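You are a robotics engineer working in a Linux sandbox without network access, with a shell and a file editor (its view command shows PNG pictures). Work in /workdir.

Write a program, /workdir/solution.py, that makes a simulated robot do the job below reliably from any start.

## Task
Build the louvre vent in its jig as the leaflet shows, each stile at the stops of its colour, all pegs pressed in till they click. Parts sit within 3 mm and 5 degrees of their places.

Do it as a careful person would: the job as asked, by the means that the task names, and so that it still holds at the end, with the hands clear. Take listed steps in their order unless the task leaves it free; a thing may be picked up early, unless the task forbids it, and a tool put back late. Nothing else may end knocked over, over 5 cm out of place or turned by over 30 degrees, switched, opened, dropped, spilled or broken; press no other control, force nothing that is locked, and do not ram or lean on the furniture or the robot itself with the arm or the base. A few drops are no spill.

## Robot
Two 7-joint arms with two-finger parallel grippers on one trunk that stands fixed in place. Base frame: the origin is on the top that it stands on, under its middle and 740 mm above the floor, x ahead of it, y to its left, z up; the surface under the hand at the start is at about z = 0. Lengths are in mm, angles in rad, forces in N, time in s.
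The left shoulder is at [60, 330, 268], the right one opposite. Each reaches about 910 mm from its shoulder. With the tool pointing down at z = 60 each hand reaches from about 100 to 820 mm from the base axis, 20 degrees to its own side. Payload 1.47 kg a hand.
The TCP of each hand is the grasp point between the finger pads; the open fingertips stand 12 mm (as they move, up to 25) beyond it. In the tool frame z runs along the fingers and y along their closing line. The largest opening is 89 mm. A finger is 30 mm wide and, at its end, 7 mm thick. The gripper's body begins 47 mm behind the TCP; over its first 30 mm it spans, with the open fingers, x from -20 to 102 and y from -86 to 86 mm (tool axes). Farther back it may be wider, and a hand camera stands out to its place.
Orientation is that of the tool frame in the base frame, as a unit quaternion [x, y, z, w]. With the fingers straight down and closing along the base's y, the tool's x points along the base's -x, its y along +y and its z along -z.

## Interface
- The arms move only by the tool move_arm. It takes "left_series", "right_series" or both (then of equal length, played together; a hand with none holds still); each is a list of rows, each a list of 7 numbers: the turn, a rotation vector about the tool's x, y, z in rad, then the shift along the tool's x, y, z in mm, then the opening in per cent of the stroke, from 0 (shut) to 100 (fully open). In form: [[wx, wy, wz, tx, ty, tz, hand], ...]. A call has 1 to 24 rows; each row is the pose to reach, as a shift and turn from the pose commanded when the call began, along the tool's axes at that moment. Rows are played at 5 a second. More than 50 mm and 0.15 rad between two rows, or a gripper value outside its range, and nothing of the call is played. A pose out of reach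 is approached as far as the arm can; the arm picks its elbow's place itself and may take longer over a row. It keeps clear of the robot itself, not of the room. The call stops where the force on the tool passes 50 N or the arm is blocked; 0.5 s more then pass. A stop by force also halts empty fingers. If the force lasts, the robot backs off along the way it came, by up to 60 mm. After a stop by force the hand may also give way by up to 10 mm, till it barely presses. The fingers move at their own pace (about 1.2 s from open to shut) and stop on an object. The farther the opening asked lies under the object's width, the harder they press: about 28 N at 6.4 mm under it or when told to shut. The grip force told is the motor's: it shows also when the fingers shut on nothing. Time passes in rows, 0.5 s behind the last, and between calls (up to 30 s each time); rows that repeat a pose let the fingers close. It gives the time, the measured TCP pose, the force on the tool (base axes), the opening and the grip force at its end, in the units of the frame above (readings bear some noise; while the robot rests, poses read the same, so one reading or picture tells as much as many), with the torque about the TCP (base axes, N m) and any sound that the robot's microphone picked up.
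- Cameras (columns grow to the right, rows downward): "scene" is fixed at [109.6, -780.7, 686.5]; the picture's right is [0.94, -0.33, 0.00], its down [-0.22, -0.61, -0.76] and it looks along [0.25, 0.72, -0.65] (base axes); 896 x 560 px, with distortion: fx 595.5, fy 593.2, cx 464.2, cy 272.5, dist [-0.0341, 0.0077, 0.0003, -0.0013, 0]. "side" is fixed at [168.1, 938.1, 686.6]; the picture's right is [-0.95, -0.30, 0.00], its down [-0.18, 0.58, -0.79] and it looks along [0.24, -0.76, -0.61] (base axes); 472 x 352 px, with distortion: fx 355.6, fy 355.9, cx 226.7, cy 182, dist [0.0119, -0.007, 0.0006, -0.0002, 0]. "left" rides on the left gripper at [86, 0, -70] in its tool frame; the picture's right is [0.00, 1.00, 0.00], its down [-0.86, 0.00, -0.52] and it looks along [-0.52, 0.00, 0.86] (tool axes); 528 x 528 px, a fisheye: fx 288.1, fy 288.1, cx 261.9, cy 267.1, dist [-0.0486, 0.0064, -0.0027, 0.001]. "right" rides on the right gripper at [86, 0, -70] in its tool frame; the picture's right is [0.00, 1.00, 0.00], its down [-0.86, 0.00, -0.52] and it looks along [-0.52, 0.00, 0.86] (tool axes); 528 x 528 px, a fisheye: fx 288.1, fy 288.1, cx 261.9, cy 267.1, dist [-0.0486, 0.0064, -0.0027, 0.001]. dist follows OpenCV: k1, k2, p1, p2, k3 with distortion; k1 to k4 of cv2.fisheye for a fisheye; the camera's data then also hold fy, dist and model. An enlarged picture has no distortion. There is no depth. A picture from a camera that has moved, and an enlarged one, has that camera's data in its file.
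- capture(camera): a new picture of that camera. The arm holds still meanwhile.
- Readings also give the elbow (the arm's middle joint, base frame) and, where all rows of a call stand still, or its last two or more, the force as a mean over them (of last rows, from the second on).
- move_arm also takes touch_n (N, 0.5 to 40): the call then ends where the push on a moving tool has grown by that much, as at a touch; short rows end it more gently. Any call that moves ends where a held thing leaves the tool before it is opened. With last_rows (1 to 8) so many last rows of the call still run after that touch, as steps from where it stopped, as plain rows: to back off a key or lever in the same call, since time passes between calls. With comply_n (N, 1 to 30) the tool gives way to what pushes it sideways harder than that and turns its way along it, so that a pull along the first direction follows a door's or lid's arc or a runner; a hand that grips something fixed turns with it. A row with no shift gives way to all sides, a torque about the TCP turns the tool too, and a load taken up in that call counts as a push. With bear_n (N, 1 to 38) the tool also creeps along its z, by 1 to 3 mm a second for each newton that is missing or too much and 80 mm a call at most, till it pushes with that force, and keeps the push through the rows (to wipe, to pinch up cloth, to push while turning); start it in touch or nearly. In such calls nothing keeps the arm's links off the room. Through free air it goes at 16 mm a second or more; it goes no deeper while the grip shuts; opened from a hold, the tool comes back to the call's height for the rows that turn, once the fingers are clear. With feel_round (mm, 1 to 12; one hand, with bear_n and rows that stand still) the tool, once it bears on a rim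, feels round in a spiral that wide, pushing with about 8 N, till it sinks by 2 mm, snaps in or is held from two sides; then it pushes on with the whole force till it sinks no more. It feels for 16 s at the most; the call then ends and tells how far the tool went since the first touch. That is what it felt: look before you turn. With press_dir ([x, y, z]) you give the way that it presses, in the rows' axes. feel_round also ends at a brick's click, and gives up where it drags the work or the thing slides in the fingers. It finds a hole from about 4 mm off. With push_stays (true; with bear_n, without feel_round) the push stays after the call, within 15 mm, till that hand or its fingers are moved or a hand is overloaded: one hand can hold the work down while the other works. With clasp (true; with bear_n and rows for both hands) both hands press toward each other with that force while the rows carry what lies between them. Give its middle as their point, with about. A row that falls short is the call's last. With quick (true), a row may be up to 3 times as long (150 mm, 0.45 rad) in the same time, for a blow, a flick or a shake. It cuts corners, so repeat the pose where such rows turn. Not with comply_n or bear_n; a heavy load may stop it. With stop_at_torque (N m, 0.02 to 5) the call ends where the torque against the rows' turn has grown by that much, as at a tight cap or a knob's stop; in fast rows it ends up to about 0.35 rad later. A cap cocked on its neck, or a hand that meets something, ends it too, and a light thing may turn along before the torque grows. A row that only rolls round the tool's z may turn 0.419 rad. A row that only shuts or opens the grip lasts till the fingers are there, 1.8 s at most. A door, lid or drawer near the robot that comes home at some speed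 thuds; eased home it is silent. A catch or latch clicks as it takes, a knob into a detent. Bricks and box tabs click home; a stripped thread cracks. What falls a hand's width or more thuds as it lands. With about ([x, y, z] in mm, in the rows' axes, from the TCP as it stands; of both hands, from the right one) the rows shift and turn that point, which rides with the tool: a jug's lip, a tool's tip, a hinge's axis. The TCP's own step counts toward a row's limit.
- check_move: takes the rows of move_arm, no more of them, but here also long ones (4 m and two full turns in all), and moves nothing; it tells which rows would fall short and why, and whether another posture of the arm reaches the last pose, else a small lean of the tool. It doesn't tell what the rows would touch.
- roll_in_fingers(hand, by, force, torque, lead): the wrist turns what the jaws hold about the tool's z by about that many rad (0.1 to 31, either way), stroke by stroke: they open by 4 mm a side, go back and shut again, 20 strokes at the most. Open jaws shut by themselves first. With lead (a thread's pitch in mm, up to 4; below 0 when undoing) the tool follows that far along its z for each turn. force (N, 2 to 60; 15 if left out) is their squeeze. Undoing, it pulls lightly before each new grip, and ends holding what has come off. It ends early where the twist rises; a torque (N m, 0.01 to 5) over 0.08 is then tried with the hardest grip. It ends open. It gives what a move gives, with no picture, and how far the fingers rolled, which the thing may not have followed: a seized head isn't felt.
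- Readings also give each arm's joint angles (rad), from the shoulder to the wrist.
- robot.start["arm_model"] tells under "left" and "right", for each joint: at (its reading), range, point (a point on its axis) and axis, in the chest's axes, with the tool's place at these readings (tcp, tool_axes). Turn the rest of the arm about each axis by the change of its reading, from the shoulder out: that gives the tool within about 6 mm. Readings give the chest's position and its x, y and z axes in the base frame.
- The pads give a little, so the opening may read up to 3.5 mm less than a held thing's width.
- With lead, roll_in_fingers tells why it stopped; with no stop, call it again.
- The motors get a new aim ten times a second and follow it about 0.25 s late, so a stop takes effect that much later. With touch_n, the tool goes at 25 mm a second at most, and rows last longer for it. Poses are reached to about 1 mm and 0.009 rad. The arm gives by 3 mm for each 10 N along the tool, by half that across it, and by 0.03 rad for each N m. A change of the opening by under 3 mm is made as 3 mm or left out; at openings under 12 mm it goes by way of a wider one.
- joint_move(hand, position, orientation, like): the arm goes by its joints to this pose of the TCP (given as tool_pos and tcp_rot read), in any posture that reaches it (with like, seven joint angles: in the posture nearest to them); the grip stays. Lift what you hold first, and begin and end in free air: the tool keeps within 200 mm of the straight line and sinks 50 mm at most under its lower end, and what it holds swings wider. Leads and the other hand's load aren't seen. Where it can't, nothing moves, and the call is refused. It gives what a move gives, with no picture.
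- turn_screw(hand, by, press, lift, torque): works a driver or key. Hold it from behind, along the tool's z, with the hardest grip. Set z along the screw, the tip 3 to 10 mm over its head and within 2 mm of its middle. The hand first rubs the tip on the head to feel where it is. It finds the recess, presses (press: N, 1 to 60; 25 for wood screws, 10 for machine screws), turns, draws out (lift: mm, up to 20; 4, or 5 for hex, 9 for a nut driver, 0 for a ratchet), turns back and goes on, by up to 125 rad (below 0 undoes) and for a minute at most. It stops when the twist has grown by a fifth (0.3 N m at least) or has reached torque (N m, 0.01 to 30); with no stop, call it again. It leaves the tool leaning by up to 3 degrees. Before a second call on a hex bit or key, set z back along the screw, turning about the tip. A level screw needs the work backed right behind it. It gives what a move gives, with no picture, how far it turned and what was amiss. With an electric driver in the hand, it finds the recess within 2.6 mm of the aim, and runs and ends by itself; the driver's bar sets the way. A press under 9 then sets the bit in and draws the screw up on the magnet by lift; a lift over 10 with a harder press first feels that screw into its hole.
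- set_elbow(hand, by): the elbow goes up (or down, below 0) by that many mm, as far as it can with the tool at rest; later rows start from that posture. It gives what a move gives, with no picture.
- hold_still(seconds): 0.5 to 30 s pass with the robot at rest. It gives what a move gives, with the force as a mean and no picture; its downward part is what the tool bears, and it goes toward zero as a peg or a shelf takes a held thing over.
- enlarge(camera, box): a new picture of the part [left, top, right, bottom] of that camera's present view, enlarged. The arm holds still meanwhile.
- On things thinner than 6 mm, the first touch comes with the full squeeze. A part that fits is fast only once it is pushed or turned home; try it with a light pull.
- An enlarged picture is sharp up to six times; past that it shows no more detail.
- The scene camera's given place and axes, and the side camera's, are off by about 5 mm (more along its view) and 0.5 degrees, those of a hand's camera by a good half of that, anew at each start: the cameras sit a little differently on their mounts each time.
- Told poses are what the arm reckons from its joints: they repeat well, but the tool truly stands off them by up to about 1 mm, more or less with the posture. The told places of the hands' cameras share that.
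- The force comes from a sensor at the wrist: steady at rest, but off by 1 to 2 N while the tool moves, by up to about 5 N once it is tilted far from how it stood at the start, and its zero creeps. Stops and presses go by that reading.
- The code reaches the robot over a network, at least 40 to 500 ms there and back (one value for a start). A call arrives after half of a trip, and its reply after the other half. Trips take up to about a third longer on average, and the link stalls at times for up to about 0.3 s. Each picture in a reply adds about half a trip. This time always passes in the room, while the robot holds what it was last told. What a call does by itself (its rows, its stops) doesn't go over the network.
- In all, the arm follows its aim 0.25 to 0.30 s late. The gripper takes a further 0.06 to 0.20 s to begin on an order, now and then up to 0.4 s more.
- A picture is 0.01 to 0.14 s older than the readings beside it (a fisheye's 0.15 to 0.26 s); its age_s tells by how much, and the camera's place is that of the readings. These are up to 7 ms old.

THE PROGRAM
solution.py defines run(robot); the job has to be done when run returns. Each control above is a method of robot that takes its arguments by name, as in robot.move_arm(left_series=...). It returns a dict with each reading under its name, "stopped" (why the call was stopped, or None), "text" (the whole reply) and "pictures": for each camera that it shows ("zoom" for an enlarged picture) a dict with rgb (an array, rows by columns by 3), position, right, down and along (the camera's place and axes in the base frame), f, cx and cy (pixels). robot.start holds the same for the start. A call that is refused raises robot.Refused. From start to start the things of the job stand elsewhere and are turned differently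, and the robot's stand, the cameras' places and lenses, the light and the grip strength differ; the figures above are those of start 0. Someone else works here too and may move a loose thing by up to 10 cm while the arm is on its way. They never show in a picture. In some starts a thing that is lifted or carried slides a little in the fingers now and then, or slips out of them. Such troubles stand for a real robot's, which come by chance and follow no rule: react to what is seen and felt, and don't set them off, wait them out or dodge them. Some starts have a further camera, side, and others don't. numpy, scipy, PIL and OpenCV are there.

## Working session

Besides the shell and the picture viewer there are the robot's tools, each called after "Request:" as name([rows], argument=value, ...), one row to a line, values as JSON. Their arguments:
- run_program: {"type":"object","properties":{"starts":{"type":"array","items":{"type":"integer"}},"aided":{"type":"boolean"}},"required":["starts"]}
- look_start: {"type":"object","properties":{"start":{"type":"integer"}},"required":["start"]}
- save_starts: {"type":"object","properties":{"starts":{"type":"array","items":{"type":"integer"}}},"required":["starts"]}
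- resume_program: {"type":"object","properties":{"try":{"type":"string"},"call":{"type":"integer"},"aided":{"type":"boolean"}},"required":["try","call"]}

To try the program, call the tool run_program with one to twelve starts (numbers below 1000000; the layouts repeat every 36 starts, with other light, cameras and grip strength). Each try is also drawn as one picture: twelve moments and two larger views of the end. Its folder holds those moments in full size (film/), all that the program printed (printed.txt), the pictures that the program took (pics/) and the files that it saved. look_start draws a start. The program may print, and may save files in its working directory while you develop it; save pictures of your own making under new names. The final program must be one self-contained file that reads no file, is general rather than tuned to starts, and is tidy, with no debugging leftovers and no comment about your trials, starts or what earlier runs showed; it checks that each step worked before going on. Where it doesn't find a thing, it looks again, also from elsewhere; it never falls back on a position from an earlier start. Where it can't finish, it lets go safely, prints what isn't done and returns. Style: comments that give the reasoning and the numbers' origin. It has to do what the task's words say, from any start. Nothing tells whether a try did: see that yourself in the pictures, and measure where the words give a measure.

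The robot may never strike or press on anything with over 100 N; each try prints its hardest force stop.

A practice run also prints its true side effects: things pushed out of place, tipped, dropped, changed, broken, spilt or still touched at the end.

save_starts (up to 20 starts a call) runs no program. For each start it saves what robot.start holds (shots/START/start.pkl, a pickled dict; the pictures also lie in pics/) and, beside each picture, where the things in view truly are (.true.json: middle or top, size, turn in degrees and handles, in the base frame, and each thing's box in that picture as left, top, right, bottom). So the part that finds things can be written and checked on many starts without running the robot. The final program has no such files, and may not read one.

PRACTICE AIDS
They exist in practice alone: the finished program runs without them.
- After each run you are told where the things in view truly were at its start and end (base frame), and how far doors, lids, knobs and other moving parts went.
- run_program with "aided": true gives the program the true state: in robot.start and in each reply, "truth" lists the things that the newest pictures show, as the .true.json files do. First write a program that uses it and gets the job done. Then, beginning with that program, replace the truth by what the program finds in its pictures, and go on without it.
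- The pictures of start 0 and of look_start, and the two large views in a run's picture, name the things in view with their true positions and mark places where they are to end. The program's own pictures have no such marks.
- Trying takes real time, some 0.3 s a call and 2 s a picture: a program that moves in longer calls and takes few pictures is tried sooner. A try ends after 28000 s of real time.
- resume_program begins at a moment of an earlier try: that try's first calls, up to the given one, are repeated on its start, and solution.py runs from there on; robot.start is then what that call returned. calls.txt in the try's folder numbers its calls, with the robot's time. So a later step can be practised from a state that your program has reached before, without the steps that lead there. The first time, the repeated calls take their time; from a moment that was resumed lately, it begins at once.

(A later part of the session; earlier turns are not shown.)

```bash
cd /workdir && ls runs | tail -5 && wc -l src/*.py && tail -60 runs/031_start45/notes.txt | cut -c1-220
```

```text
030_start44
030_start45
030_start46
030_start47
031_start45
    93 src/a_head.py
   338 src/b0_shape.py
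   181 src/c_vision.py
   142 src/d_find.py
   220 src/e_arm.py
   568 src/f_bench.py
   758 src/g_steps.py
    12 src/h_run.py
  2312 total
[851] in 15.98 <[-0.  -0.   0.2] [  0.1  -0.4 -12.4]> [0.2 0.2 1.1]
[854] in 15.98 <[-0.  -0.  -0.2] [ -0.1  -0.4 -12.4]> [0.3 0.3 1.1]
[857] in 15.98 <[ 0.1 -0.1  0.2] [  0.4  -0.1 -13. ]> [0.1 0.1 0.5]
[860] in 15.98 <[-0.  -0.1 -0.4] [  0.    0.1 -12.3]> [0.2 0.4 1.1]
[863] in 15.98 <[-0.2 -0.1  0.1] [ -0.1   0.1 -16.4]> [ 0.  -0.7  2.5]
[867]       true-est freed [-2.  -0.   0.5]
[867] ===== 26 button peg 478s
[869] take <[-84.4  59.8 -45.4] [-35.6  -9.5  35.9]> (0, 0, 3.2)
[877] confirm button peg left 0.71 <[-0.4  0.4 -1.5] [-2.3 -2.1  0.5]>
[877]       true-est take [-0.7 -1.4 -1.2]
[879] drag [-3.23 13.62  0.  ] <[-0.  -0.1  0. ] [14.5  1.1  3.2]> [-0.7  1.   3.1]
[880] !! button peg: the button peg had to be drawn into the open
[884] cand button peg [330.96 219.85   5.67] 0.77 1.00 1.00
[884] cand button peg [426.47 175.13   6.1 ] 0.57 1.00 1.00
[884] cand button peg [429.23 117.85   6.76] 0.45 1.00 1.00
[884] cand button peg [328.78 226.61   6.37] 0.46 1.00 1.00
[884] cand button peg [427.27 358.5    6.18] 0.42 1.00 1.00
[884] cand button peg [426.23 313.22   5.83] 0.53 0.79 1.00
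[884] cand button peg [334.49 214.56   6.2 ] 0.42 1.00 1.00
[885] close [330.14 219.47   6.37] 0.75
[885]       true-est close [ 0.6 -0.3 -0.1]
[885] cand button peg [125.89 137.73   8.06] 0.46 1.00 1.00
[885] cand button peg [331.97 216.86   7.96] 0.50 1.00 1.00
[885] cand button peg [426.76 175.67   7.68] 0.46 0.99 1.00
[885] cand button peg [425.92 312.2    7.98] 0.48 0.75 1.00
[885] cand button peg [428.79 117.28   7.91] 0.46 1.00 1.00
[885] cand button peg [123.7  100.46   8.2 ] 0.52 1.00 1.00
[885] cand button peg [424.69 348.8    7.73] 0.48 0.97 1.00
[887] take <[-86.1  53.4 -38.9] [-22.5  -3.5  23.2]> (np.float64(38.4), np.float64(43.4), 6.825)
[890] confirm button peg left 0.71 <[-1.   0.1 -0.8] [-1.8 -0.6 -1.1]>
[890]       true-est take [-0.8 -0.8 -1.6]
[892] confirm button peg left 0.74 <[ 0.6 -0.7 -0. ] [ 0.8 -0.6  0. ]>
[892]       true-est take [-0.5 -1.6 -2.1]
[895] !! button peg: the button peg was not gripped
[899] cand button peg [351.87 213.43   6.2 ] 0.78 1.00 1.00
[899] cand button peg [122.82 134.64   6.95] 0.48 1.00 1.00
[899] cand button peg [426.35 313.06   6.06] 0.52 0.96 1.00
[899] cand button peg [125.08  93.39   7.08] 0.47 1.00 1.00
[899] cand button peg [430.98 168.15   6.86] 0.44 0.96 1.00
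[899] cand button peg [427.   364.41   5.8 ] 0.49 1.00 1.00
[899] cand button peg [ 87.14 153.59   7.05] 0.45 1.00 1.00
[899] cand button peg [350.38 218.54   6.45] 0.50 1.00 1.00
[900] close [351.27 212.96   6.3 ] 0.76
[900]       true-est close [0.5 0.2 0. ]
[900] cand button peg [125.9  136.63   8.18] 0.44 1.00 1.00
[900] cand button peg [426.52 313.34   8.2 ] 0.43 0.84 1.00
[900] cand button peg [351.28 220.81   8.03] 0.47 1.00 1.00
[900] cand button peg [126.81  94.67   8.31] 0.51 1.00 1.00
[900] cand button peg [430.53 167.63   8.05] 0.43 0.96 1.00
[900] cand button peg [338.57 198.66   7.63] 0.40 0.95 1.00
[900] cand button peg [ 91.81 154.11   8.07] 0.45 1.00 1.00
[900] cand button peg [424.88 349.32   7.65] 0.48 1.00 1.00
[900] !! button peg: no hand can bring the button peg to its place
[907] !! button peg: no hand can bring the button peg to its place
[907] !! button peg: no hand can bring the button peg to its place
[909] !! button peg: no hand can bring the button peg to its place
[909] !! button peg: no hand can bring the button peg to its place
[911] !! button peg: no hand can bring the button peg to its place
[911] !! Traceback (most recent call last): /   File "solution.py", line 2423, in run /     (job.attempt(name, step) if hasattr(job, 'attempt') else step()) /      ~~~~~~~~~~~^^^^^^^^^^^^ /   File "solution.py", line 224
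[911] !! end 26 button peg 652s cpu 116s
```

```bash
cd /workdir && cat src/g_steps.py
```

```text
# ---------------------------------------------------------------------------------------------
# Grips: the tool's pose in a thing's frame. The fingers always close along the thing's y.
# ---------------------------------------------------------------------------------------------

Grip = namedtuple("Grip", "tool width opening cost")
SLAT_ASIDE = 50.0       # a slat's end is as pale as lit wood, so it is looked at this far out, over the bench
SHALLOW = 37.5          # a slat held by its width is let go this short, or a finger would meet the next slat


def fingers_at(point, yaw, lean, width):
    """The tool that closes square to yaw, leans toward yaw, and has its fingertips' lowest edge
    level with the point. Both ways round: with the camera behind and in front."""
    ends = shift(*point) @ turn(EZ, yaw) @ shift(z=15 * abs(np.sin(lean))) @ turn(EY, lean)
    return [ends @ flip @ DOWN @ shift(z=-fingertip(width)) for flip in (np.eye(4), HALF_TURN)]


def bar_grips(shape, face, depths=(1,)):
    """Onto one face of a long part and across it: by its middle, or off it and leaning where room
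    is short. depths are shares of the depth that the fingertips should have below that face."""
    top = pose(shape.middle, np.array([EX, np.cross(face, EX), face]).T)
    _, width, height = np.ptp(apply(inv(top), shape.body(1e4)), axis=0)
    # That depth, the play round the part when the fingers open, and how far from its middle it can be held.
    depth, play, furthest = {RED_STILE: (22, 14, 60), BLUE_STILE: (22, 14, 60), RAIL: (13, 14, 45),
                             BEAD: (10.2, 14, 75), SLAT: (20, 8.5, 40)}[shape]
    if face[2] < 0.5:       # so little that the lower finger clears the bench when the part is tipped
        depth, play, furthest = (6.4, 12, 66) if shape is SLAT and face[1] else (9, 14, furthest)
    back = 12 * (width < 10)        # so that the camera looks along a slat's top edge, not at its end face
    grips = []
    for along, lean, spare, share in itertools.product(np.linspace(-furthest, furthest, 5), (0, -0.25, 0.25), (play, 5), depths):
        cost = abs(along) / 30 + abs(lean) * 8 + 3 * (spare < play) + 6 * (1 - share)
        grips += [Grip(top @ tool @ shift(-back), width, width + spare, cost)
                  for tool in fingers_at((along, 0, height / 2 - share * depth), 0, lean, width)]
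    return grips


def standing_grips(peg):
    """From above, by the top of a peg that stands in a hole."""
    level = peg.shape.length - 11
    return [Grip(tool, peg.shape.width, peg.shape.width + 10, abs(lean) * 8)
            for yaw, lean in itertools.product(np.arange(6) * np.pi / 6, (0, -0.25, 0.25))
            for tool in fingers_at((0, 0, level), yaw, lean, peg.shape.width)]


def free_length(grip, gap):
    """How deep a held peg can go into its hole before a finger lands beside it."""
    return apply(grip, finger_corners(gap))[:, 2].min()


def lying_grips(peg):
    """Across a lying peg and leaning toward its top, so that a leaning hand can stand it up.
    The fingertips' edge crosses its axis 10 mm from its top; the rest is free to go in."""
    point, axis = apply(peg.place, (peg.shape.length - 10) * EZ), peg.place[:3, 2]
    yaw, level, width = np.arctan2(axis[1], axis[0]), peg.shape.lowest(peg.place) + 1.5, peg.shape.width
    grips = []
    for lean, spare in itertools.product((0.97, 0.85, 0.72, 0.6), (10, 5)):
        # The fingertips' lowest corner is at level, and the crossing that far up along their edge.
        up = min((point[2] - level) / np.sin(lean), 30)
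        middle = flat(*point[:2], level, yaw) @ shift((up - 15) * np.cos(lean))
        tool = inv(peg.place) @ fingers_at(middle[:3, 3], yaw, lean, width)[0]
        short = max(0, PEG_DEPTH[peg.shape] - 9 - free_length(tool, width))     # of the hole's tight part
        grips.append(Grip(tool, width, width + spare, abs(0.85 - lean) * 4 + (spare < 10) + short))
    return grips


def fitting_grips(thing):
    """The grips with which a part can go into its seat."""
    if isinstance(thing.shape, Peg):
        return standing_grips(thing) if thing.standing else lying_grips(thing)
    for face in thing.faces[:1]:
        if thing.shape is SLAT:     # held by its edge, its end toward the camera has to stay in the picture
            return [grip for grip in bar_grips(SLAT, face) if face[1] or inv(grip.tool)[0, 3] < 35]
        if face[2] > 0:
            return bar_grips(thing.shape, face)
    return []


def rescue_grips(thing):
    """Grips that only move a lying peg. It may touch a wall; then the very edges of the pads
    have to do: across its thick end, across its shaft alone, or on its two ends."""
    peg, axis, level = thing.shape, thing.place[:3, 2], thing.shape.lowest(thing.place) + 1.2
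    heights = np.linspace(0, peg.length, 40)
    sides = np.outer(np.interp(heights, *peg.profile.T), unit(np.cross(thing.place[2, :3], EZ)))
    waist = np.vstack([np.outer(heights, EZ) + a * sides for a in (-1, 1)])     # its outline from above
    holds = [(peg.length - 7 + along, 0, 0, peg.width, abs(along) / 8) for along in (0, -12, 12)]
    holds += [(along, 0, 0, 2 * peg.profile[1, 1], 2) for along in (16, 8, 0, -5)]
    holds += [(peg.length / 2, aside, np.pi / 2, peg.length, 2.5 + abs(aside) / 8) for aside in (0, -9, 9, -13, 13)]
    grips = []
    for (along, aside, across, width, cost), lean, (askew, spare, extra) in itertools.product(
            holds, (0, -0.3, 0.3, -0.55, 0.55), ((0, 10, 0), (0, 5, 1), (0.45, 11, 5), (-0.45, 11, 5))):
        if askew and across:
            continue        # pads that come askew turn a peg by its sides, but squeeze it out by its ends
        yaw = np.arctan2(axis[1], axis[0]) + across + askew
        point = apply(flat(*apply(thing.place, along * EZ)[:2], level, yaw), aside * EX)
        tools = [inv(thing.place) @ tool for tool in fingers_at(point, yaw, lean, width)]
        x, y, z = apply(inv(tools[0]), waist).T
        between = y[(np.abs(x) < 14) & (z < fingertip(width) - 1)]
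        if (len(between) > 7 and np.ptp(between) > width - 1.5
                and distances(apply(inv(tools[0]), peg.skin), hand_boxes(width + spare)).min() > 1):
            grips += [Grip(tool, width, width + spare, cost + extra + abs(lean) * 4) for tool in tools]
    return grips


def face_of(tool):
    """The face of a long part that a grip comes onto."""
    k = 1 + np.abs(tool[1:3, 2]).argmax()
    return -np.eye(3)[k] * np.sign(tool[k, 2])


def pressing_grips(peg):
    """The shut fingertips on a peg's top."""
    return [Grip(tool @ shift(z=15 * abs(np.tan(lean))), 0, 0, abs(lean) * 16)
            for yaw, lean in itertools.product(np.arange(6) * np.pi / 6, (0, -0.2, 0.2))
            for tool in fingers_at((0, 0, peg.shape.length), yaw, lean, 0)]


def squared(measured, planned):
    """The grip once the pads have shut: they centre a thing and turn it parallel to themselves."""
    closing = planned[:3, 1]
    position = measured[:3, 3] + closing * (closing @ (planned[:3, 3] - measured[:3, 3]))
    return pose(position) @ turn(np.cross(measured[:3, 1], closing)) @ pose(rotation=measured[:3, :3])


def turns_of(shape, seat):
    """All the poses in which a part fills its seat."""
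    count = 12 if isinstance(shape, Peg) else 2 if shape.symmetric else 1
    poses = [seat @ turn(EZ, 2 * np.pi * k / count) for k in range(count)]
    return poses + [place @ turn(EY, np.pi) for place in poses if shape is SLAT]


def tipped(shape, place, face):
    """The pose in which to let go of a thing that is held by this face, so that it comes to rest at place.

    If that face has to end at the side, the thing is stood on its far lower edge, just past its
    balance, and topples.
    """
    face = place[:3, :3] @ face
    if isinstance(shape, Peg) or face[2] > 0.5:
        return place
    corners = apply(place, shape.body(1e4))
    pivot = corners[np.argmin(corners @ (face + EZ))]
    lever = apply(place, shape.middle) - pivot
    angle = min(np.arctan2(lever @ face, lever[2]) - 0.15, 0.8)
    return pose(pivot) @ turn(np.cross(face, EZ), angle) @ pose(-pivot) @ place


class Job(Bench):
    def __init__(self, robot):
        super().__init__(robot)
        self.lost = []              # things that went missing, each with the poses it may be in
        self.seat = np.eye(4)       # where the part of the present step is to go
        self.choice = None          # the arm and the grip that were last planned,
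        self.failed = Counter()     # and how often each such choice has failed in the present step
        self.dead_ends = []         # places from which no hand could bring the present part to its seat

    # ----- Taking

    def awkward(self, arm, tool, gap, thing):
        strain = arm.strain(tool)
        room = self.room(tool, gap, thing) if strain < np.inf else 0
        return strain + max(0, 5 - room) if room > 0.5 else np.inf

    def seat_for(self, arm, thing, grip, width, seats):
        """Of the seats, the one that this arm serves best with this grip; None if there is none.
        Where they are not mere turns of one seat, they come in the order of their merit."""
        costs = [self.awkward(arm, seat @ grip, width + 6, thing) + k / (100 if apart(seat, seats[0]) < 1 else 8)
                 for k, seat in enumerate(seats)]
        for k in np.argsort(costs)[:3]:
            tool = seats[k] @ grip
            hover = shift(z=15) @ tool @ shift(SLAT_ASIDE * (thing.shape is SLAT), 0, -70)
            if costs[k] < np.inf and arm.reaches([hover, shift(z=-6) @ tool]):
                return seats[k]
        return None

    def plan(self, thing, grips, seats):
        """An arm, a grip with which it can take the thing, and one of the seats that it can
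        then bring it to. None if there are none."""
        options = []
        for arm, (k, grip) in itertools.product(self.arms, enumerate(grips)):
            failures = 3 * self.failed[arm, k] + sum(n for (other, _), n in self.failed.items() if other is arm)
            cost = grip.cost + failures + (arm is not self.active)
            bound = cost + arm.strain(thing.place @ grip.tool) + min(arm.strain(seat @ grip.tool) for seat in seats)
            options.append((bound, len(options), cost, arm, k))
        # Room is slow to reckon, so it is added only for options that could still be the best.
        checked = []
        for bound, order, cost, arm, k in sorted(options) + [(np.inf, 0, 0, None, 0)]:
            while checked and min(checked)[0] <= bound:
                checked.sort()
                self.choice = best_arm, best = checked.pop(0)[2:]
                self.use(best_arm)
                tool = thing.place @ grips[best].tool
                if best_arm.reaches([tool @ shift(z=-70), tool]):
                    seat = self.seat_for(best_arm, thing, grips[best].tool, grips[best].width, seats)
                    if seat is not None:
                        return best_arm, grips[best], seat
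            if bound == np.inf:
                return None
            cost += self.awkward(arm, thing.place @ grips[k].tool, grips[k].opening, thing)
            if cost < np.inf:
                cost += min(self.awkward(arm, seat @ grips[k].tool, grips[k].width + 6, thing) for seat in seats)
            if cost < np.inf:
                checked.append((cost, order, arm, k))

    def lose(self, thing, *hints):
        """Forget where a thing is. It will be looked for before the next part is taken."""
        rises = (-14, -4) if isinstance(thing.shape, Peg) else range(0, 41, 8) if thing.shape is SLAT else (0, 8)
        self.things.remove(thing)
        self.lost.append((thing, [*hints, *(self.seat @ shift(z=rise) for rise in rises)]))

    def find_lost(self):
        while self.lost:
            self.find_again(*self.lost.pop())

    def approach(self, thing, arm, grip):
        """Go to 70 mm before a thing, and measure it from there."""
        note("take", to_six(grip.tool), grip[1:])
        self.travel(arm, thing.place @ grip.tool @ shift(z=-70), grip.opening)
        if not self.confirm(arm, thing, 1.5 if thing.shape is BUTTON_PEG else 4.0, widely=True):
            self.lose(thing)
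            raise Gone(f"the {thing.shape.name} is not where it was seen")

    def grasp(self, thing, arm, grip):
        """Feel the way down round a thing, look again and grip."""
        self.approach(thing, arm, grip)
        name, tool = thing.shape.name, thing.place @ grip.tool
        arm.move(tool @ shift(z=-45), tool, tool, touch_n=6)
        if apart(arm.tool, tool) > 2.5 or not self.confirm(arm, thing, 1.0, least=0.3):
            arm.move(tool @ shift(z=-70))
            self.lose(thing, thing.place)
            raise Trouble(f"the {name} did not come between the fingers")
        arm.set_gap(0)
        if not grip.width - 4.5 < arm.gap < grip.width + 2:
            arm.set_gap(grip.opening)
            arm.move(tool @ shift(z=-70))
            self.lose(thing, thing.place)
            raise Trouble(f"the {name} was not gripped")
        arm.load, arm.width, arm.taken_from, thing.views = thing, arm.gap, thing.place, []
        arm.grip = squared(inv(thing.place) @ arm.tool, grip.tool)

    def take(self, thing, arm, grip):
        self.grasp(thing, arm, grip)
        in_slot = thing.shape is SLAT and grip.width < 10
        arm.move(pose((50 * thing.place[:3, 2]) if in_slot else 35 * EZ) @ arm.aimed, stride=12)

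    def fetch(self, shape, seat):
        """Take a loose part. Returns the arm, and the seat turned as suits that arm."""
        self.seat = seat
        self.find_lost()
        for height in (300, 220):
            if not self.all(shape, False):
                self.survey([shape], (0, 0), height, 16)
        loose = sorted(self.all(shape, False), key=lambda thing: (not thing.views, apart(thing.place, seat)))
        if not loose:
            raise Stuck(f"no {shape.name} was found")
        for thing in loose:
            if shape is SLAT and thing.place[2, 2] < 0:     # it is the same upside down
                thing.place = thing.place @ turn(EY, np.pi)
            for moved in (False, True):
                shallow = shape is SLAT and not any(face[2] for face in thing.faces[:1])
                choice = self.plan(thing, fitting_grips(thing), turns_of(shape, seat @ shift(z=SHALLOW * shallow)))
                if choice:
                    self.take(thing, *choice[:2])
                    return choice[0], choice[2]
                self.dead_ends.append(thing.middle)
                if moved or not self.move_clear(thing):
                    break
        for thing in loose:
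            self.drag_clear(thing)
        raise Trouble(f"no hand can bring the {shape.name} to its place")

    # ----- Laying things aside

    def free_places(self, thing, taken, face):
        """Places on the bare bench where the thing can lie, and from which it can go to its seat,
        the best first. A peg stays as it lay; a long part turns by a quarter at most."""
< truncated lines 276-475 >
...way[0] @ held)
            arm.move(*[into @ step @ held for step in way], stride=4, touch_n=14)
            note("in", to_six(inv(into) @ arm.tool @ inv(held)), arm.force)
            if (inv(into) @ arm.tool @ inv(held))[2, 3] < 6.5:      # past all chamfers, it drops the rest of the way
                break
            arm.move(into @ shift(z=hover[2, 3]) @ held, stride=8)
        else:
            raise Trouble(f"the {shape.name} does not go into its seat")
        self.let_go(arm)
        if self.inspect(arm, thing, goal) > 3.2:
            self.lose(thing)
            raise Gone(f"the {shape.name} is not fully in its seat")
        thing.fixed = True

    def put_stile(self, shape, side):
        """The stops' chamfers lead it in."""
        self.lay_in(shape, flat(STILE_X * side, 0, PLATE, -np.pi / 2), shift(z=22), shift(z=14), shift(z=-2.5))

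    def put_slat(self, k):
        """A slat has 1 mm of play each way, no more than the arm's own errors.

        So it goes in tipped: one end into its groove's mouth, along to that groove's floor, then
        the other end. A groove's lower wall reaches 9 mm further out than its upper one, and there
        the slat is let down onto that wall. It then slides under the upper wall's sharp lip by its
        own weight. If it were pushed down, friction at one end could wedge it like a drawer.
        """
        stiles = self.all(RED_STILE) + self.all(BLUE_STILE)
        ends = [apply(stile.place, (k * GROOVE_PITCH + GROOVE_MOUTH, 0, 40)) for stile in stiles]
        mouth = pose((ends[0] + ends[1]) / 2) @ turn(EZ, np.arctan2(*(ends[1] - ends[0])[1::-1]))
        seat = mouth @ turn(EX, np.pi / 4) @ shift(z=22 - GROOVE_LENGTH)
        arm, goal = self.fetch(SLAT, seat)
        slat, spin = arm.load, pose(rotation=(inv(seat) @ goal)[:3, :3])

        def follow(steps, **how):
            """Steps are along the slat, off the groove's middle, out of the seat, and a tip."""
            return arm.move(*[into @ shift(x, y, z) @ turn(EY, tip) @ held for x, y, z, tip in steps], **how)

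        entry = [(-1.5, 2.3, 50.5, 0.05), (1.5, 2.3, 50.5, 0.05), (1.5, 2.3, 46.5, 0), (0.3, 2.3, 46.5, 0)]
        for _ in range(3):
            if arm.width < 20:      # half way to the next mouths, with its lowest edge at the stiles' tops
                self.feel_depth(arm, mouth @ shift(y=GROOVE_PITCH / 2) @ turn(EX, np.pi / 4) @ shift(0, 3.7, 21.7) @ spin)
            into = self.hold_over(arm, seat @ shift(-1.5, 2.3, 68) @ spin) @ seat
            held = spin @ arm.grip
            follow([(-1.5, 2.3, 68, 0), (-1.5, 2.3, 61, 0.05)])
            # In the mouths it hangs free. An end that stands on a stile pushes back with 5 N and more.
            entered = follow(np.repeat(entry, 2, axis=0), stride=4, touch_n=14) and abs(arm.force @ arm.told[:3, 2]) < 4
            note("in", to_six(inv(into) @ arm.tool @ inv(held)), arm.force, entered)
            if entered and (arm.width < 20 or follow([(0, -2, 46.5, 0)] * 3 + [(0, -2, 41, 0), (0, -0.5, SHALLOW, 0)],
                                                     stride=4, touch_n=20)):
                break
            follow([(0, 2.3, 68, 0)], stride=8)
        else:
            raise Trouble("the slat does not go into its grooves")
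        if arm.width < 20:
            # Opened by twice 2.3 mm, the lower pad lines up with the lower wall, and bears the slat.
            arm.load = None
            arm.set_gap(12.6)
            arm.move(into @ shift(0.3, 2.3, 18) @ held, stride=4, touch_n=6)
            arm.move(into @ shift(0.3, 1, 46) @ held, opening=15, stride=12)
        else:
            self.let_go(arm)
        slat.place = seat
        arm = self.push_home(slat)
        if self.inspect(arm, slat, seat) > 8:       # what was felt may have been something else
            self.lose(slat)
            self.find_lost()
            slat = next((slat for slat in self.all(SLAT, False) if apart(slat.place, seat) < 9
                         and abs(slat.place[:3, 1] @ seat[:3, 1]) > 0.98), None)
            if slat is None:
                raise Gone("the slat is not in its grooves")
        slat.place, slat.fixed, slat.views = seat, True, []     # the grooves place it better than a picture does

    def feel_depth(self, arm, place):
        """A slat slides in the fingers, and the camera cannot tell how deep. So it is stood on both
        stiles, which also levels it. It slants by 45 degrees there."""
        tool = place @ arm.grip
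        self.travel(arm, shift(z=16) @ tool)
        touched = not arm.move(shift(z=-8) @ tool, stride=2.5, touch_n=10)
        rise = arm.tool[2, 3] - tool[2, 3]
        note("depth", rise * 2 ** 0.5, touched, arm.force)
        arm.move(shift(z=rise + 12) @ tool, stride=6)
        if not touched:
            raise Trouble("the slat is not in the fingers as it was")
        arm.grip = shift(z=rise * 2 ** 0.5) @ arm.grip

    def push_home(self, slat):
        """Feel for a slat's upper edge with the shut fingertips, and push it home if it hangs.
        Returns the arm that did so."""
        grips = [Grip(tool, 0, 0, 0) for tool in fingers_at((0, 0, 22), 0, 0, 0)]
        choice = self.plan(slat, grips, [slat.place])
        if choice:
            arm, home = choice[0], slat.place @ choice[1].tool
            self.travel(arm, home @ shift(z=-55))       # beyond it, even if it has not slid down at all
            arm.set_gap(0)
            touched = not arm.move(home @ shift(z=5), stride=5, touch_n=3)
            note("touch", to_six(inv(home) @ arm.tool), arm.force)
            if touched and (inv(home) @ arm.tool)[2, 3] < -3:
                arm.move(home @ shift(z=5), stride=3, touch_n=10)
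                note("push", to_six(inv(home) @ arm.tool), arm.force)
            short = -(inv(home) @ arm.tool)[2, 3]
            arm.move(home @ shift(z=-35), stride=12)
        if not choice or not touched or short > 3:
            self.lose(slat)
            raise Gone("the slat is not fully in its grooves")
        return arm

    def put_rail(self, side):
        """Tipped, so that one shoulder drops between the stiles and then guides the other."""
        out = 1.5 * side
        way = [shift(x, y * out, z) @ turn(EY, tip) for x, y, z, tip in (
            (-4, 1, 40, 0.08), (-4, 1, 32, 0.08), (-4, 1, 21, 0.08), (2, 1, 21, 0.08), (2, 1, 16, 0.02),
            (1, 0.5, 10, 0), (0, 0, 4, 0), (0, 0, -2.5, 0))]
        self.lay_in(RAIL, shift(0, RAIL_Y * side, PLATE), *way)

    def put_bead(self, stile):
        self.lay_in(BEAD, stile.place @ shift(z=40), shift(z=10), shift(z=5), shift(z=-1.5))

    def put_peg(self, shape, holder, mouth):
        """Push a peg through its holder and into the tight part of the stile's hole. Let go
        any higher, it would rattle there and might jump out."""
        arm, turned = self.fetch(shape, holder.place @ mouth @ shift(z=-10))
        peg, clicks = arm.load, arm.clicks
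        mouth = inv(holder.place) @ turned @ shift(z=10)

        def sunk():
            return -(inv(hole) @ arm.tool @ inv(arm.grip))[2, 3]

        def dab(spot):
            arm.move(spot @ shift(z=-min(free + 1, PEG_DEPTH[shape] - 6)) @ arm.grip, stride=3, touch_n=6)
            note("in", free, to_six(inv(hole) @ arm.tool @ inv(arm.grip)), arm.force)

        for _ in range(3):
            hole = self.hold_over(arm, holder.place @ mouth @ shift(z=8), holder) @ holder.place @ mouth
            free = free_length(arm.grip, arm.gap)
            enough = min(PEG_THROUGH[shape] + 2, free - 1.5)
            arm.move(hole @ shift(z=3) @ arm.grip)
            dab(hole)
            # Its tip may stand on the holder, and then again on the stile. Rubbed over them, it
            # would swivel in the fingers and drag a bead along, so it is lifted between tries.
            # These lie a tip's bevel apart, first along the line of sight, where the camera errs most.
            sightline = np.arctan2(*apply(arm.grip, CAMERA_AT)[1::-1])
            for level, rounds in ((5, 8), (enough, 6)):
                centre = hole
                for far, sixths in ((1.8, 0), (1.8, 3), (1.8, 1), (1.8, 4), (1.8, 2), (1.8, 5), (3.6, 0), (3.6, 3))[:rounds]:
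                    if level - 10 < sunk() < level:
                        arm.move(shift(z=2.5) @ arm.tool)
                        hole = centre @ pose(apply(turn(EZ, sightline + sixths * np.pi / 3), far * EX))
                        arm.move(hole @ shift(z=-sunk()) @ arm.grip)
                        dab(hole)
            if sunk() >= enough:
                break
            arm.move(shift(z=8 + sunk()) @ arm.tool, stride=8)
        else:
            raise Trouble(f"the {shape.name} does not go into its hole")
        depth = sunk()
        arm.move(arm.tool)      # takes the push off
        self.let_go(arm)
        peg.place = holder.place @ mouth @ shift(z=-depth)
        peg.fixed, peg.clicked = True, arm.clicks > clicks
        show(self.look_at(arm, peg), [peg], "freed")

    def ease_in(self, peg):
        """Take a peg whose tip stands beside the lower hole, and feel round for that hole."""
        choice = self.plan(peg, standing_grips(peg), [peg.place])
        if choice is None:
            raise Trouble(f"no hand can grip the {peg.shape.name}")
        arm, grip, _ = choice
        self.grasp(peg, arm, grip)
        start, clicks = arm.tool, arm.clicks
        arm.move(*[arm.aimed] * 3, bear_n=12, feel_round=3)
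        note("eased", to_six(inv(start) @ arm.tool), arm.force, arm.clicks - clicks)
        self.let_go(arm)
        peg.clicked = arm.clicks > clicks

    def press_peg(self, shape, holder, mouth):
        """Press a peg with the shut fingertips until it clicks."""
        seat = holder.place @ mouth @ shift(z=-PEG_DEPTH[shape])
        self.seat = holder.place @ mouth @ shift(z=-10)
        if not any(apart(peg.place, seat) < 30 for peg in self.all(shape, True)):
            self.put_peg(shape, holder, mouth)
        peg = min(self.all(shape, True), key=lambda peg: apart(peg.place, seat))
        if self.failed:
            self.ease_in(peg)
        if peg.clicked:
            return
        choice = self.plan(peg, pressing_grips(peg), [seat])
        if choice is None:
            raise Trouble(f"no hand can press the {shape.name}")
        arm, grip, _ = choice
        home = shift(z=seat[2, 3] - peg.place[2, 3]) @ peg.place @ grip.tool
        clicks = arm.clicks
        self.travel(arm, shift(z=26) @ home, 0)
        arm.move(shift(z=-3) @ home, stride=5, touch_n=3)
        note("touch", to_six(inv(home) @ arm.tool), arm.force)
        for force in (22, 38):
            if arm.stopped or force > 22:
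                arm.move(*[arm.aimed] * 10, bear_n=force, comply_n=1)
                note("press", to_six(inv(home) @ arm.tool), arm.force, arm.clicks - clicks)
            proud = arm.tool[2, 3] - home[2, 3]
            if arm.clicks > clicks or not -2 < proud < 16:
                break
        arm.move(shift(z=28) @ home)
        peg.place, peg.clicked = shift(z=max(proud, 0) + seat[2, 3] - peg.place[2, 3]) @ peg.place, arm.clicks > clicks
        if proud < -2 and not peg.clicked:
            self.lose(peg)
            raise Gone(f"the {shape.name} is not in its hole")
        if not peg.clicked:
            raise Trouble(f"the {shape.name} did not click")

    # ----- The job

    def attempt(self, name, step):
        """Try a step until it works. What has failed is shunned in the next try."""
        self.failed.clear()
        self.dead_ends.clear()
        fresh = True
        for _ in range(8):
            try:
                self.unload()
                for arm in self.arms:
                    if arm.wound or not fresh:
                        self.use(arm)
                        self.park(arm)
                        arm.unwind()
                fresh = True
                return step()
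            except Gone as trouble:
                print(f"{name}: {trouble}")
            except (Trouble, self.both[0].robot.Refused) as trouble:
                print(f"{name}: {trouble}")
                self.failed[self.choice or (None, 0)] += 1
                fresh = self.failed.total() % 2
        raise Stuck("it failed eight times")

    def calibrate_arms(self):
        able = [arm for arm in self.both[::-1] if self.calibrate(arm)]
        if not able:
            raise Trouble("no hand gets round the jig to measure it")
        self.arms = able

    def find_parts(self):
        """All of the kit, before any of it is touched: each part is also in the way of the others."""
        self.survey([RED_STILE, BLUE_STILE, RAIL], (0, -300), 380, 6)
        self.survey([SLAT, BLOCK, BEAD], (-40, 330), 360, 6)
        slats = self.all(SLAT)
        if slats:
            middle = np.mean([slat.middle[:2] for slat in slats], 0)
            self.things = [thing for thing in self.things if thing.shape is not RACK]
            self.things.append(Thing(RACK, flat(*middle, 0, yaw_of(slats[0].place)), True))
        self.search_block()
        self.survey([BUTTON_PEG], self.all(BLOCK)[0].middle if self.all(BLOCK) else (0, 300), 300, 5)

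    def steps(self):
        """The leaflet's steps in their order, each with its name."""
        yield "find the jig", self.find_jig
        yield "calibrate the cameras", self.calibrate_arms
        yield "find the leaflet", self.find_leaflet
        yield "find the parts", self.find_parts
        yield "red stile", lambda: self.put_stile(RED_STILE, -1)
        yield "blue stile", lambda: self.put_stile(BLUE_STILE, 1)
        for k in range(-2, 3):
            yield f"slat {k + 3}", functools.partial(self.put_slat, k)
        for side in (-1, 1):
            yield "rail", functools.partial(self.put_rail, side)
        for step, rail, x in itertools.product((self.put_peg, self.press_peg), self.all(RAIL), (-STILE_X, STILE_X)):
            yield "corner peg", functools.partial(step, CORNER_PEG, rail, shift(x, 0, 40))
        for stile in self.all(RED_STILE) + self.all(BLUE_STILE):
            yield "cover bead", functools.partial(self.put_bead, stile)
        for step, bead, x in itertools.product((self.put_peg, self.press_peg), self.all(BEAD), (-BUTTON_Y, BUTTON_Y)):
            yield "button peg", functools.partial(step, BUTTON_PEG, bead, shift(x, 0, 12))

    def finish(self):
        """Leave nothing in the fingers, and take the hands out of the way."""
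        failures = (Trouble, Stuck, self.both[0].robot.Refused)
        with contextlib.suppress(*failures):
            self.unload()
        for arm in self.both:
            with contextlib.suppress(*failures):
                if arm.load:        # no free place was found for it: it is set down where it is
                    arm.move(shift(z=-arm.tool[2, 3]) @ arm.aimed, stride=5, touch_n=4)
                    self.let_go(arm)
            arm.load = None
            with contextlib.suppress(*failures):
                self.park(arm)
```

```bash
cd /workdir && sed -n 272,480p src/g_steps.py
```

```text
    def free_places(self, thing, taken, face):
        """Places on the bare bench where the thing can lie, and from which it can go to its seat,
        the best first. A peg stays as it lay; a long part turns by a quarter at most."""
        shape, rest = thing.shape, np.eye(4)
        if isinstance(shape, Peg):
            propped = abs(taken[2, 2]) > 0.25       # more than a button peg slants on the bare bench
            rest = turn(np.cross(taken[:3, 2], taken[:3, 2] * (1, 1, 0)) * propped) @ pose(rotation=taken[:3, :3])
        elif shape is SLAT or face[2] < 0:
            rest = turn(EX, np.pi / 2 * (face[1] or 1))
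        rest = shift(*-apply(rest, shape.middle)[:2], -shape.lowest(rest)) @ rest
        grips = fitting_grips(Thing(shape, rest)) or bar_grips(shape, upward(rest))
        grips = [grip for grip in grips if grip.cost == min(other.cost for other in grips)]
        others = [one for other in self.things if other is not thing for one in other.solids()]
        others += [(pose(end), np.zeros(3)) for end in self.dead_ends]
        spots = np.array(list(itertools.product(range(-160, 121, 40), range(-440, 441, 40), [10])), float)
        clear = np.minimum(distances(spots, others) - min(shape.radius, 60), 50) - np.linalg.norm(spots, axis=1) / 20
        spots = spots[np.argsort(-clear)]
        spots = [*spots[spots[:, 1] > 0][:20], *spots[spots[:, 1] <= 0][:20]]       # some for each arm
        seats, options, places = turns_of(shape, self.seat), [], []
        for arm, grip in itertools.product(self.arms, grips):
            seating = min(self.awkward(arm, seat @ grip.tool, grip.width + 6, thing) for seat in seats)
            for spot, yaw in itertools.product(spots, np.arange(8) * np.pi / 4):
                place = flat(*spot[:2], 0, yaw) @ rest
                cost = min(seating, 10) + arm.strain(place @ grip.tool) + apart(place, thing.place) / 100
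                options.append((cost, len(options), place, grip))
        for cost, _, place, grip in sorted(options):
            if cost == np.inf or len(places) == 24:
                break
            if (sum(apart(place, other) < 30 for other in places) < 5
                    and distances(apply(place, shape.body(10)), others).min() > 20
                    and self.room(place @ grip.tool, grip.opening, thing) > 12):
                places.append(place)
        return places

    def let_go(self, arm):
        thing = arm.load
        thing.place = arm.tool @ inv(arm.grip)
        arm.load = None
        arm.set_gap(arm.width + 7)
        arm.move(arm.aimed @ shift(z=-25), stride=12)

    def lay_down(self, arm, place, hover=35):
        """Set the load down by touch, so that it comes to rest at place."""
        thing, release = arm.load, tipped(arm.load.shape, place, face_of(arm.grip))
        self.travel(arm, shift(z=hover) @ release @ arm.grip)
        arm.move(shift(z=-2) @ release @ arm.grip, stride=5, touch_n=5)
        self.let_go(arm)
        thing.place = place
        if release is not place:
            self.lose(thing)        # where it toppled to has to be seen

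    def move_clear(self, thing):
        """Lay a thing somewhere better, if no hand can grip it as its seat needs. False if that fails too."""
        shape = thing.shape
        if isinstance(shape, Peg):
            holds = [] if thing.standing else [(EZ, rescue_grips(thing))]
        else:
            holds = [(face, bar_grips(shape, face, (1, 0.65, 0.4))) for face in thing.faces]
        for face, grips in holds:
            places = self.free_places(thing, thing.place, face)
            releases = [tipped(shape, place, face) for place in places]
            choice = places and self.plan(thing, grips, releases)
            if choice:
                arm, grip, release = choice
                self.take(thing, arm, grip)
                self.lay_down(arm, next(place for place, other in zip(places, releases) if other is release))
                if thing not in self.things:
                    raise Gone(f"the {shape.name} had to be turned over")
                return True
        return False

    def ways_out(self, thing):
        """Straight ways over the bench that make room for the fingers beside a thing, the best first."""
        axis, body = thing.place[:3, :3] @ thing.shape.axis, apply(thing.place, thing.shape.body(8.0))
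        across = unit(np.cross(axis, EZ))
        reach = np.abs((body - thing.middle) @ across).max() + 4
        fingers = [(thing.middle + a * axis + b * across) * (1, 1, 0) + 3 * EZ for a in (-15, 0, 15) for b in (-reach, reach)]
        light = [other for other in self.things if not other.fixed or other.shape is RACK]
        solids, fast = self.solids(thing), self.solids(*light)

        def free(way, boxes):
            sunk = [(distances(body + part * way, boxes) < -1.5).sum() for part in np.linspace(0, 1, 12)]
            return max(sunk) <= sunk[0] + 1

        ways = []
        for bearing, far in itertools.product(np.arange(16) * np.pi / 8, (14, 24, 40, 70, 100, 140, 180)):
            heading = apply(turn(EZ, bearing), across)
            if free(far * heading, fast) and free((far - 14) * heading, solids):        # it may nudge light things
                ways.append((far / 20 - min(distances(fingers + far * heading, solids).min(), 15), len(ways), far * heading))
        return [way for _, _, way in sorted(ways)]

    def drag_clear(self, thing):
        """Where no grip fits round a thing, the shut fingertips bear on it and draw it into the open."""
        shape, small = thing.shape, isinstance(thing.shape, Peg)
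        axis = thing.place[:3, :3] @ shape.axis
        yaw = np.arctan2(axis[1], axis[0])
        spots = [apply(thing.place, (shape.length - 9) * EZ) + shape.width / 2 * EZ] if small else [
            np.r_[thing.middle[:2], thing.top] + along * axis for along in (0, -35, 35)]
        grips = [Grip(inv(thing.place) @ tool, 0, 0, k + abs(lean) * 8) for k, spot in enumerate(spots)
                 for lean, across in itertools.product((0, -0.4, 0.4), (0, np.pi / 2)[:1 + small])
                 for tool in fingers_at(spot, yaw + across, lean, 0)]
        for way in self.ways_out(thing)[:6] if abs(axis[2]) < 0.6 else ():
            choice = self.plan(thing, grips, [pose(way) @ thing.place])
            if choice:
                arm, grip, _ = choice
                self.approach(thing, arm, grip)
                tool = thing.place @ grip.tool
                if not arm.move(shift(z=20) @ tool, shift(z=-5) @ tool, stride=8, touch_n=3):
                    arm.move(arm.aimed, pose(way) @ arm.aimed, stride=np.linalg.norm(way) / 20, bear_n=4)
                    thing.place = pose(way) @ thing.place
                note("drag", way, to_six(inv(tool) @ arm.tool), arm.force)
                arm.move(shift(z=50) @ arm.aimed, stride=12)
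                self.lose(thing)
                raise Gone(f"the {shape.name} had to be drawn into the open")

    def unload(self):
        """Get the hands empty after a trouble."""
        for arm in self.both:
            thing = arm.load
            if thing and arm.gap < arm.width - 3:
                thing.place, arm.load = arm.tool @ inv(arm.grip), None
                self.lose(thing, arm.taken_from)
                arm.move(arm.aimed @ shift(z=-40), stride=12)
            elif thing and isinstance(thing.shape, Peg) and arm.taken_from[2, 2] > 0.9:
                self.lay_down(arm, arm.taken_from)      # back into its hole: on the bench it would roll
            elif thing:
                arm.move(shift(z=50) @ arm.aimed)
                places = self.free_places(thing, arm.taken_from, face_of(arm.grip))
                releases = [tipped(thing.shape, place, face_of(arm.grip)) for place in places]
                release = self.seat_for(arm, thing, arm.grip, arm.width, releases)
                if release is None:
                    raise Stuck(f"there is no room to lay the {thing.shape.name} down")
                self.lay_down(arm, next(place for place, other in zip(places, releases) if other is release), 60)

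    # ----- Putting

    def vent(self):
        """The jig and all that is built into it so far, as one shape."""
        vent = Shape("vent")
        for thing in self.things:
            if thing.fixed and thing.shape not in (POST, LEAFLET, RACK):
                vent.add(apply(thing.place, thing.shape.points), thing.shape.tangents @ thing.place[:3, :3].T)
                vent.boxes += thing.solids()
        return vent

    def sight(self, view, others):
        """Where the vent appears in this view. The arm's own errors change with its posture."""
        seen, share = fit([view], self.vent(), np.eye(4), [0.003, 0.003, 0.004, 1.2, 1.2, 1.2], 2.5, others)
        note("sight", share, to_six(seen))
        return seen

    def hold_over(self, arm, hover, holder=None):
        """Hold the load at hover, and see how it sits in the fingers and where the vent is."""
        thing = arm.load
        self.travel(arm, hover @ arm.grip @ shift(SLAT_ASIDE * (thing.shape is SLAT)))
        thing.place = arm.tool @ inv(arm.grip)
        # A peg is seen enlarged, together with the wood round its hole.
        view = arm.look(apply(thing.place, lattice(box(-14, 14, -14, 14, -10, thing.shape.length + 6), 1e4)) if holder else None)
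        # Between the pads a thing can slide, and swivel about their closing line.
        spread = in_axes_of(inv(arm.grip), (0.01, 0.06, 0.003), (3, 0.7, 2))
        slips = [shift(x, 0, z) for x, z in ((0, 0), (5, 0), (-5, 0), (0, 4), (0, -4), (0, 8), (10, 0), (-10, 0))]
        slips += [turn(EY, angle) for angle in (0.1, -0.1, 0.2, -0.2)]
        guesses = [arm.tool @ slip @ inv(arm.grip) for slip in slips]
        if thing.shape is SLAT and arm.width < 20:      # seen edge-on, only its slide lengthwise shows
            spread, guesses = np.array([0.01, 0, 0.003, 3, 0.4, 0.3]), [thing.place @ shift(x) for x in (0, 4, -4, 8, -8)]
        place, share = best_fit([view], thing.shape, guesses, spread, 3.0, enough=0.7)
        note("held", share, to_six(inv(thing.place) @ place))
        if share < (0.4 if isinstance(thing.shape, Peg) else 0.5):
            show(view, [thing], "held")
            raise Trouble(f"the {thing.shape.name} is not in the fingers as it was")
        thing.place, arm.grip = place, inv(place) @ arm.tool
        seen = self.sight(view, thing.solids(0.5))
        if holder:
            place, share = fit([view], holder.shape, seen @ holder.place, [0.001, 0.001, 0.005, 1, 1, 0.2], 1.5,
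                               thing.solids(0.5) + self.solids(holder, thing, seen=seen))
            note("holder", share, to_six(inv(seen @ holder.place) @ place))
            seen = place @ inv(holder.place)
        show(view, [thing, Thing(self.vent(), seen)], "held")
        return seen

    def inspect(self, arm, thing, seat):
        """Measure a part that was let go, against the vent. Returns how far it is off its seat.
        Slats are as pale as the wood round them, so fewer of their edges show."""
        # The camera is moved off the plane of a slat, to see one of its faces.
        self.travel(arm, shift(z=45 * (thing.shape is SLAT)) @ arm.aimed @ shift(z=-35), FULL_GAP)
        view, shape = arm.look(), thing.shape
        seen = self.sight(view, thing.solids(0.5))
        place, share = fit([view], shape, seen @ seat, [0.02, 0.02, 0.02, 2, 2, 2], 3.0, self.solids(thing, seen=seen))
        show(view, [Thing(shape, place), Thing(self.vent(), seen)], "inspect")
        thing.place = inv(seen) @ place
        off = np.linalg.norm(apply(thing.place, shape.body(1e4)) - apply(seat, shape.body(1e4)), axis=1).max()
        note("inspect", shape.name, share, to_six(inv(seat) @ thing.place), off)
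        return off if share > (0.33 if shape is SLAT else 0.55) else np.inf

    def lay_in(self, shape, seat, hover, *way):
        """Bring a long part into its seat. hover is the pose in which it is looked at, and way are
        its poses as it goes in, all in the seat's frame."""
        arm, goal = self.fetch(shape, seat)
        thing, spin = arm.load, inv(seat) @ goal
        for _ in range(3):
            into = self.hold_over(arm, seat @ hover @ spin) @ seat
            held = spin @ arm.grip
            arm.move(into @ hover @ held, into @ way[0] @ held)
            arm.move(*[into @ step @ held for step in way], stride=4, touch_n=14)
            note("in", to_six(inv(into) @ arm.tool @ inv(held)), arm.force)
            if (inv(into) @ arm.tool @ inv(held))[2, 3] < 6.5:      # past all chamfers, it drops the rest of the way
                break
            arm.move(into @ shift(z=hover[2, 3]) @ held, stride=8)
```

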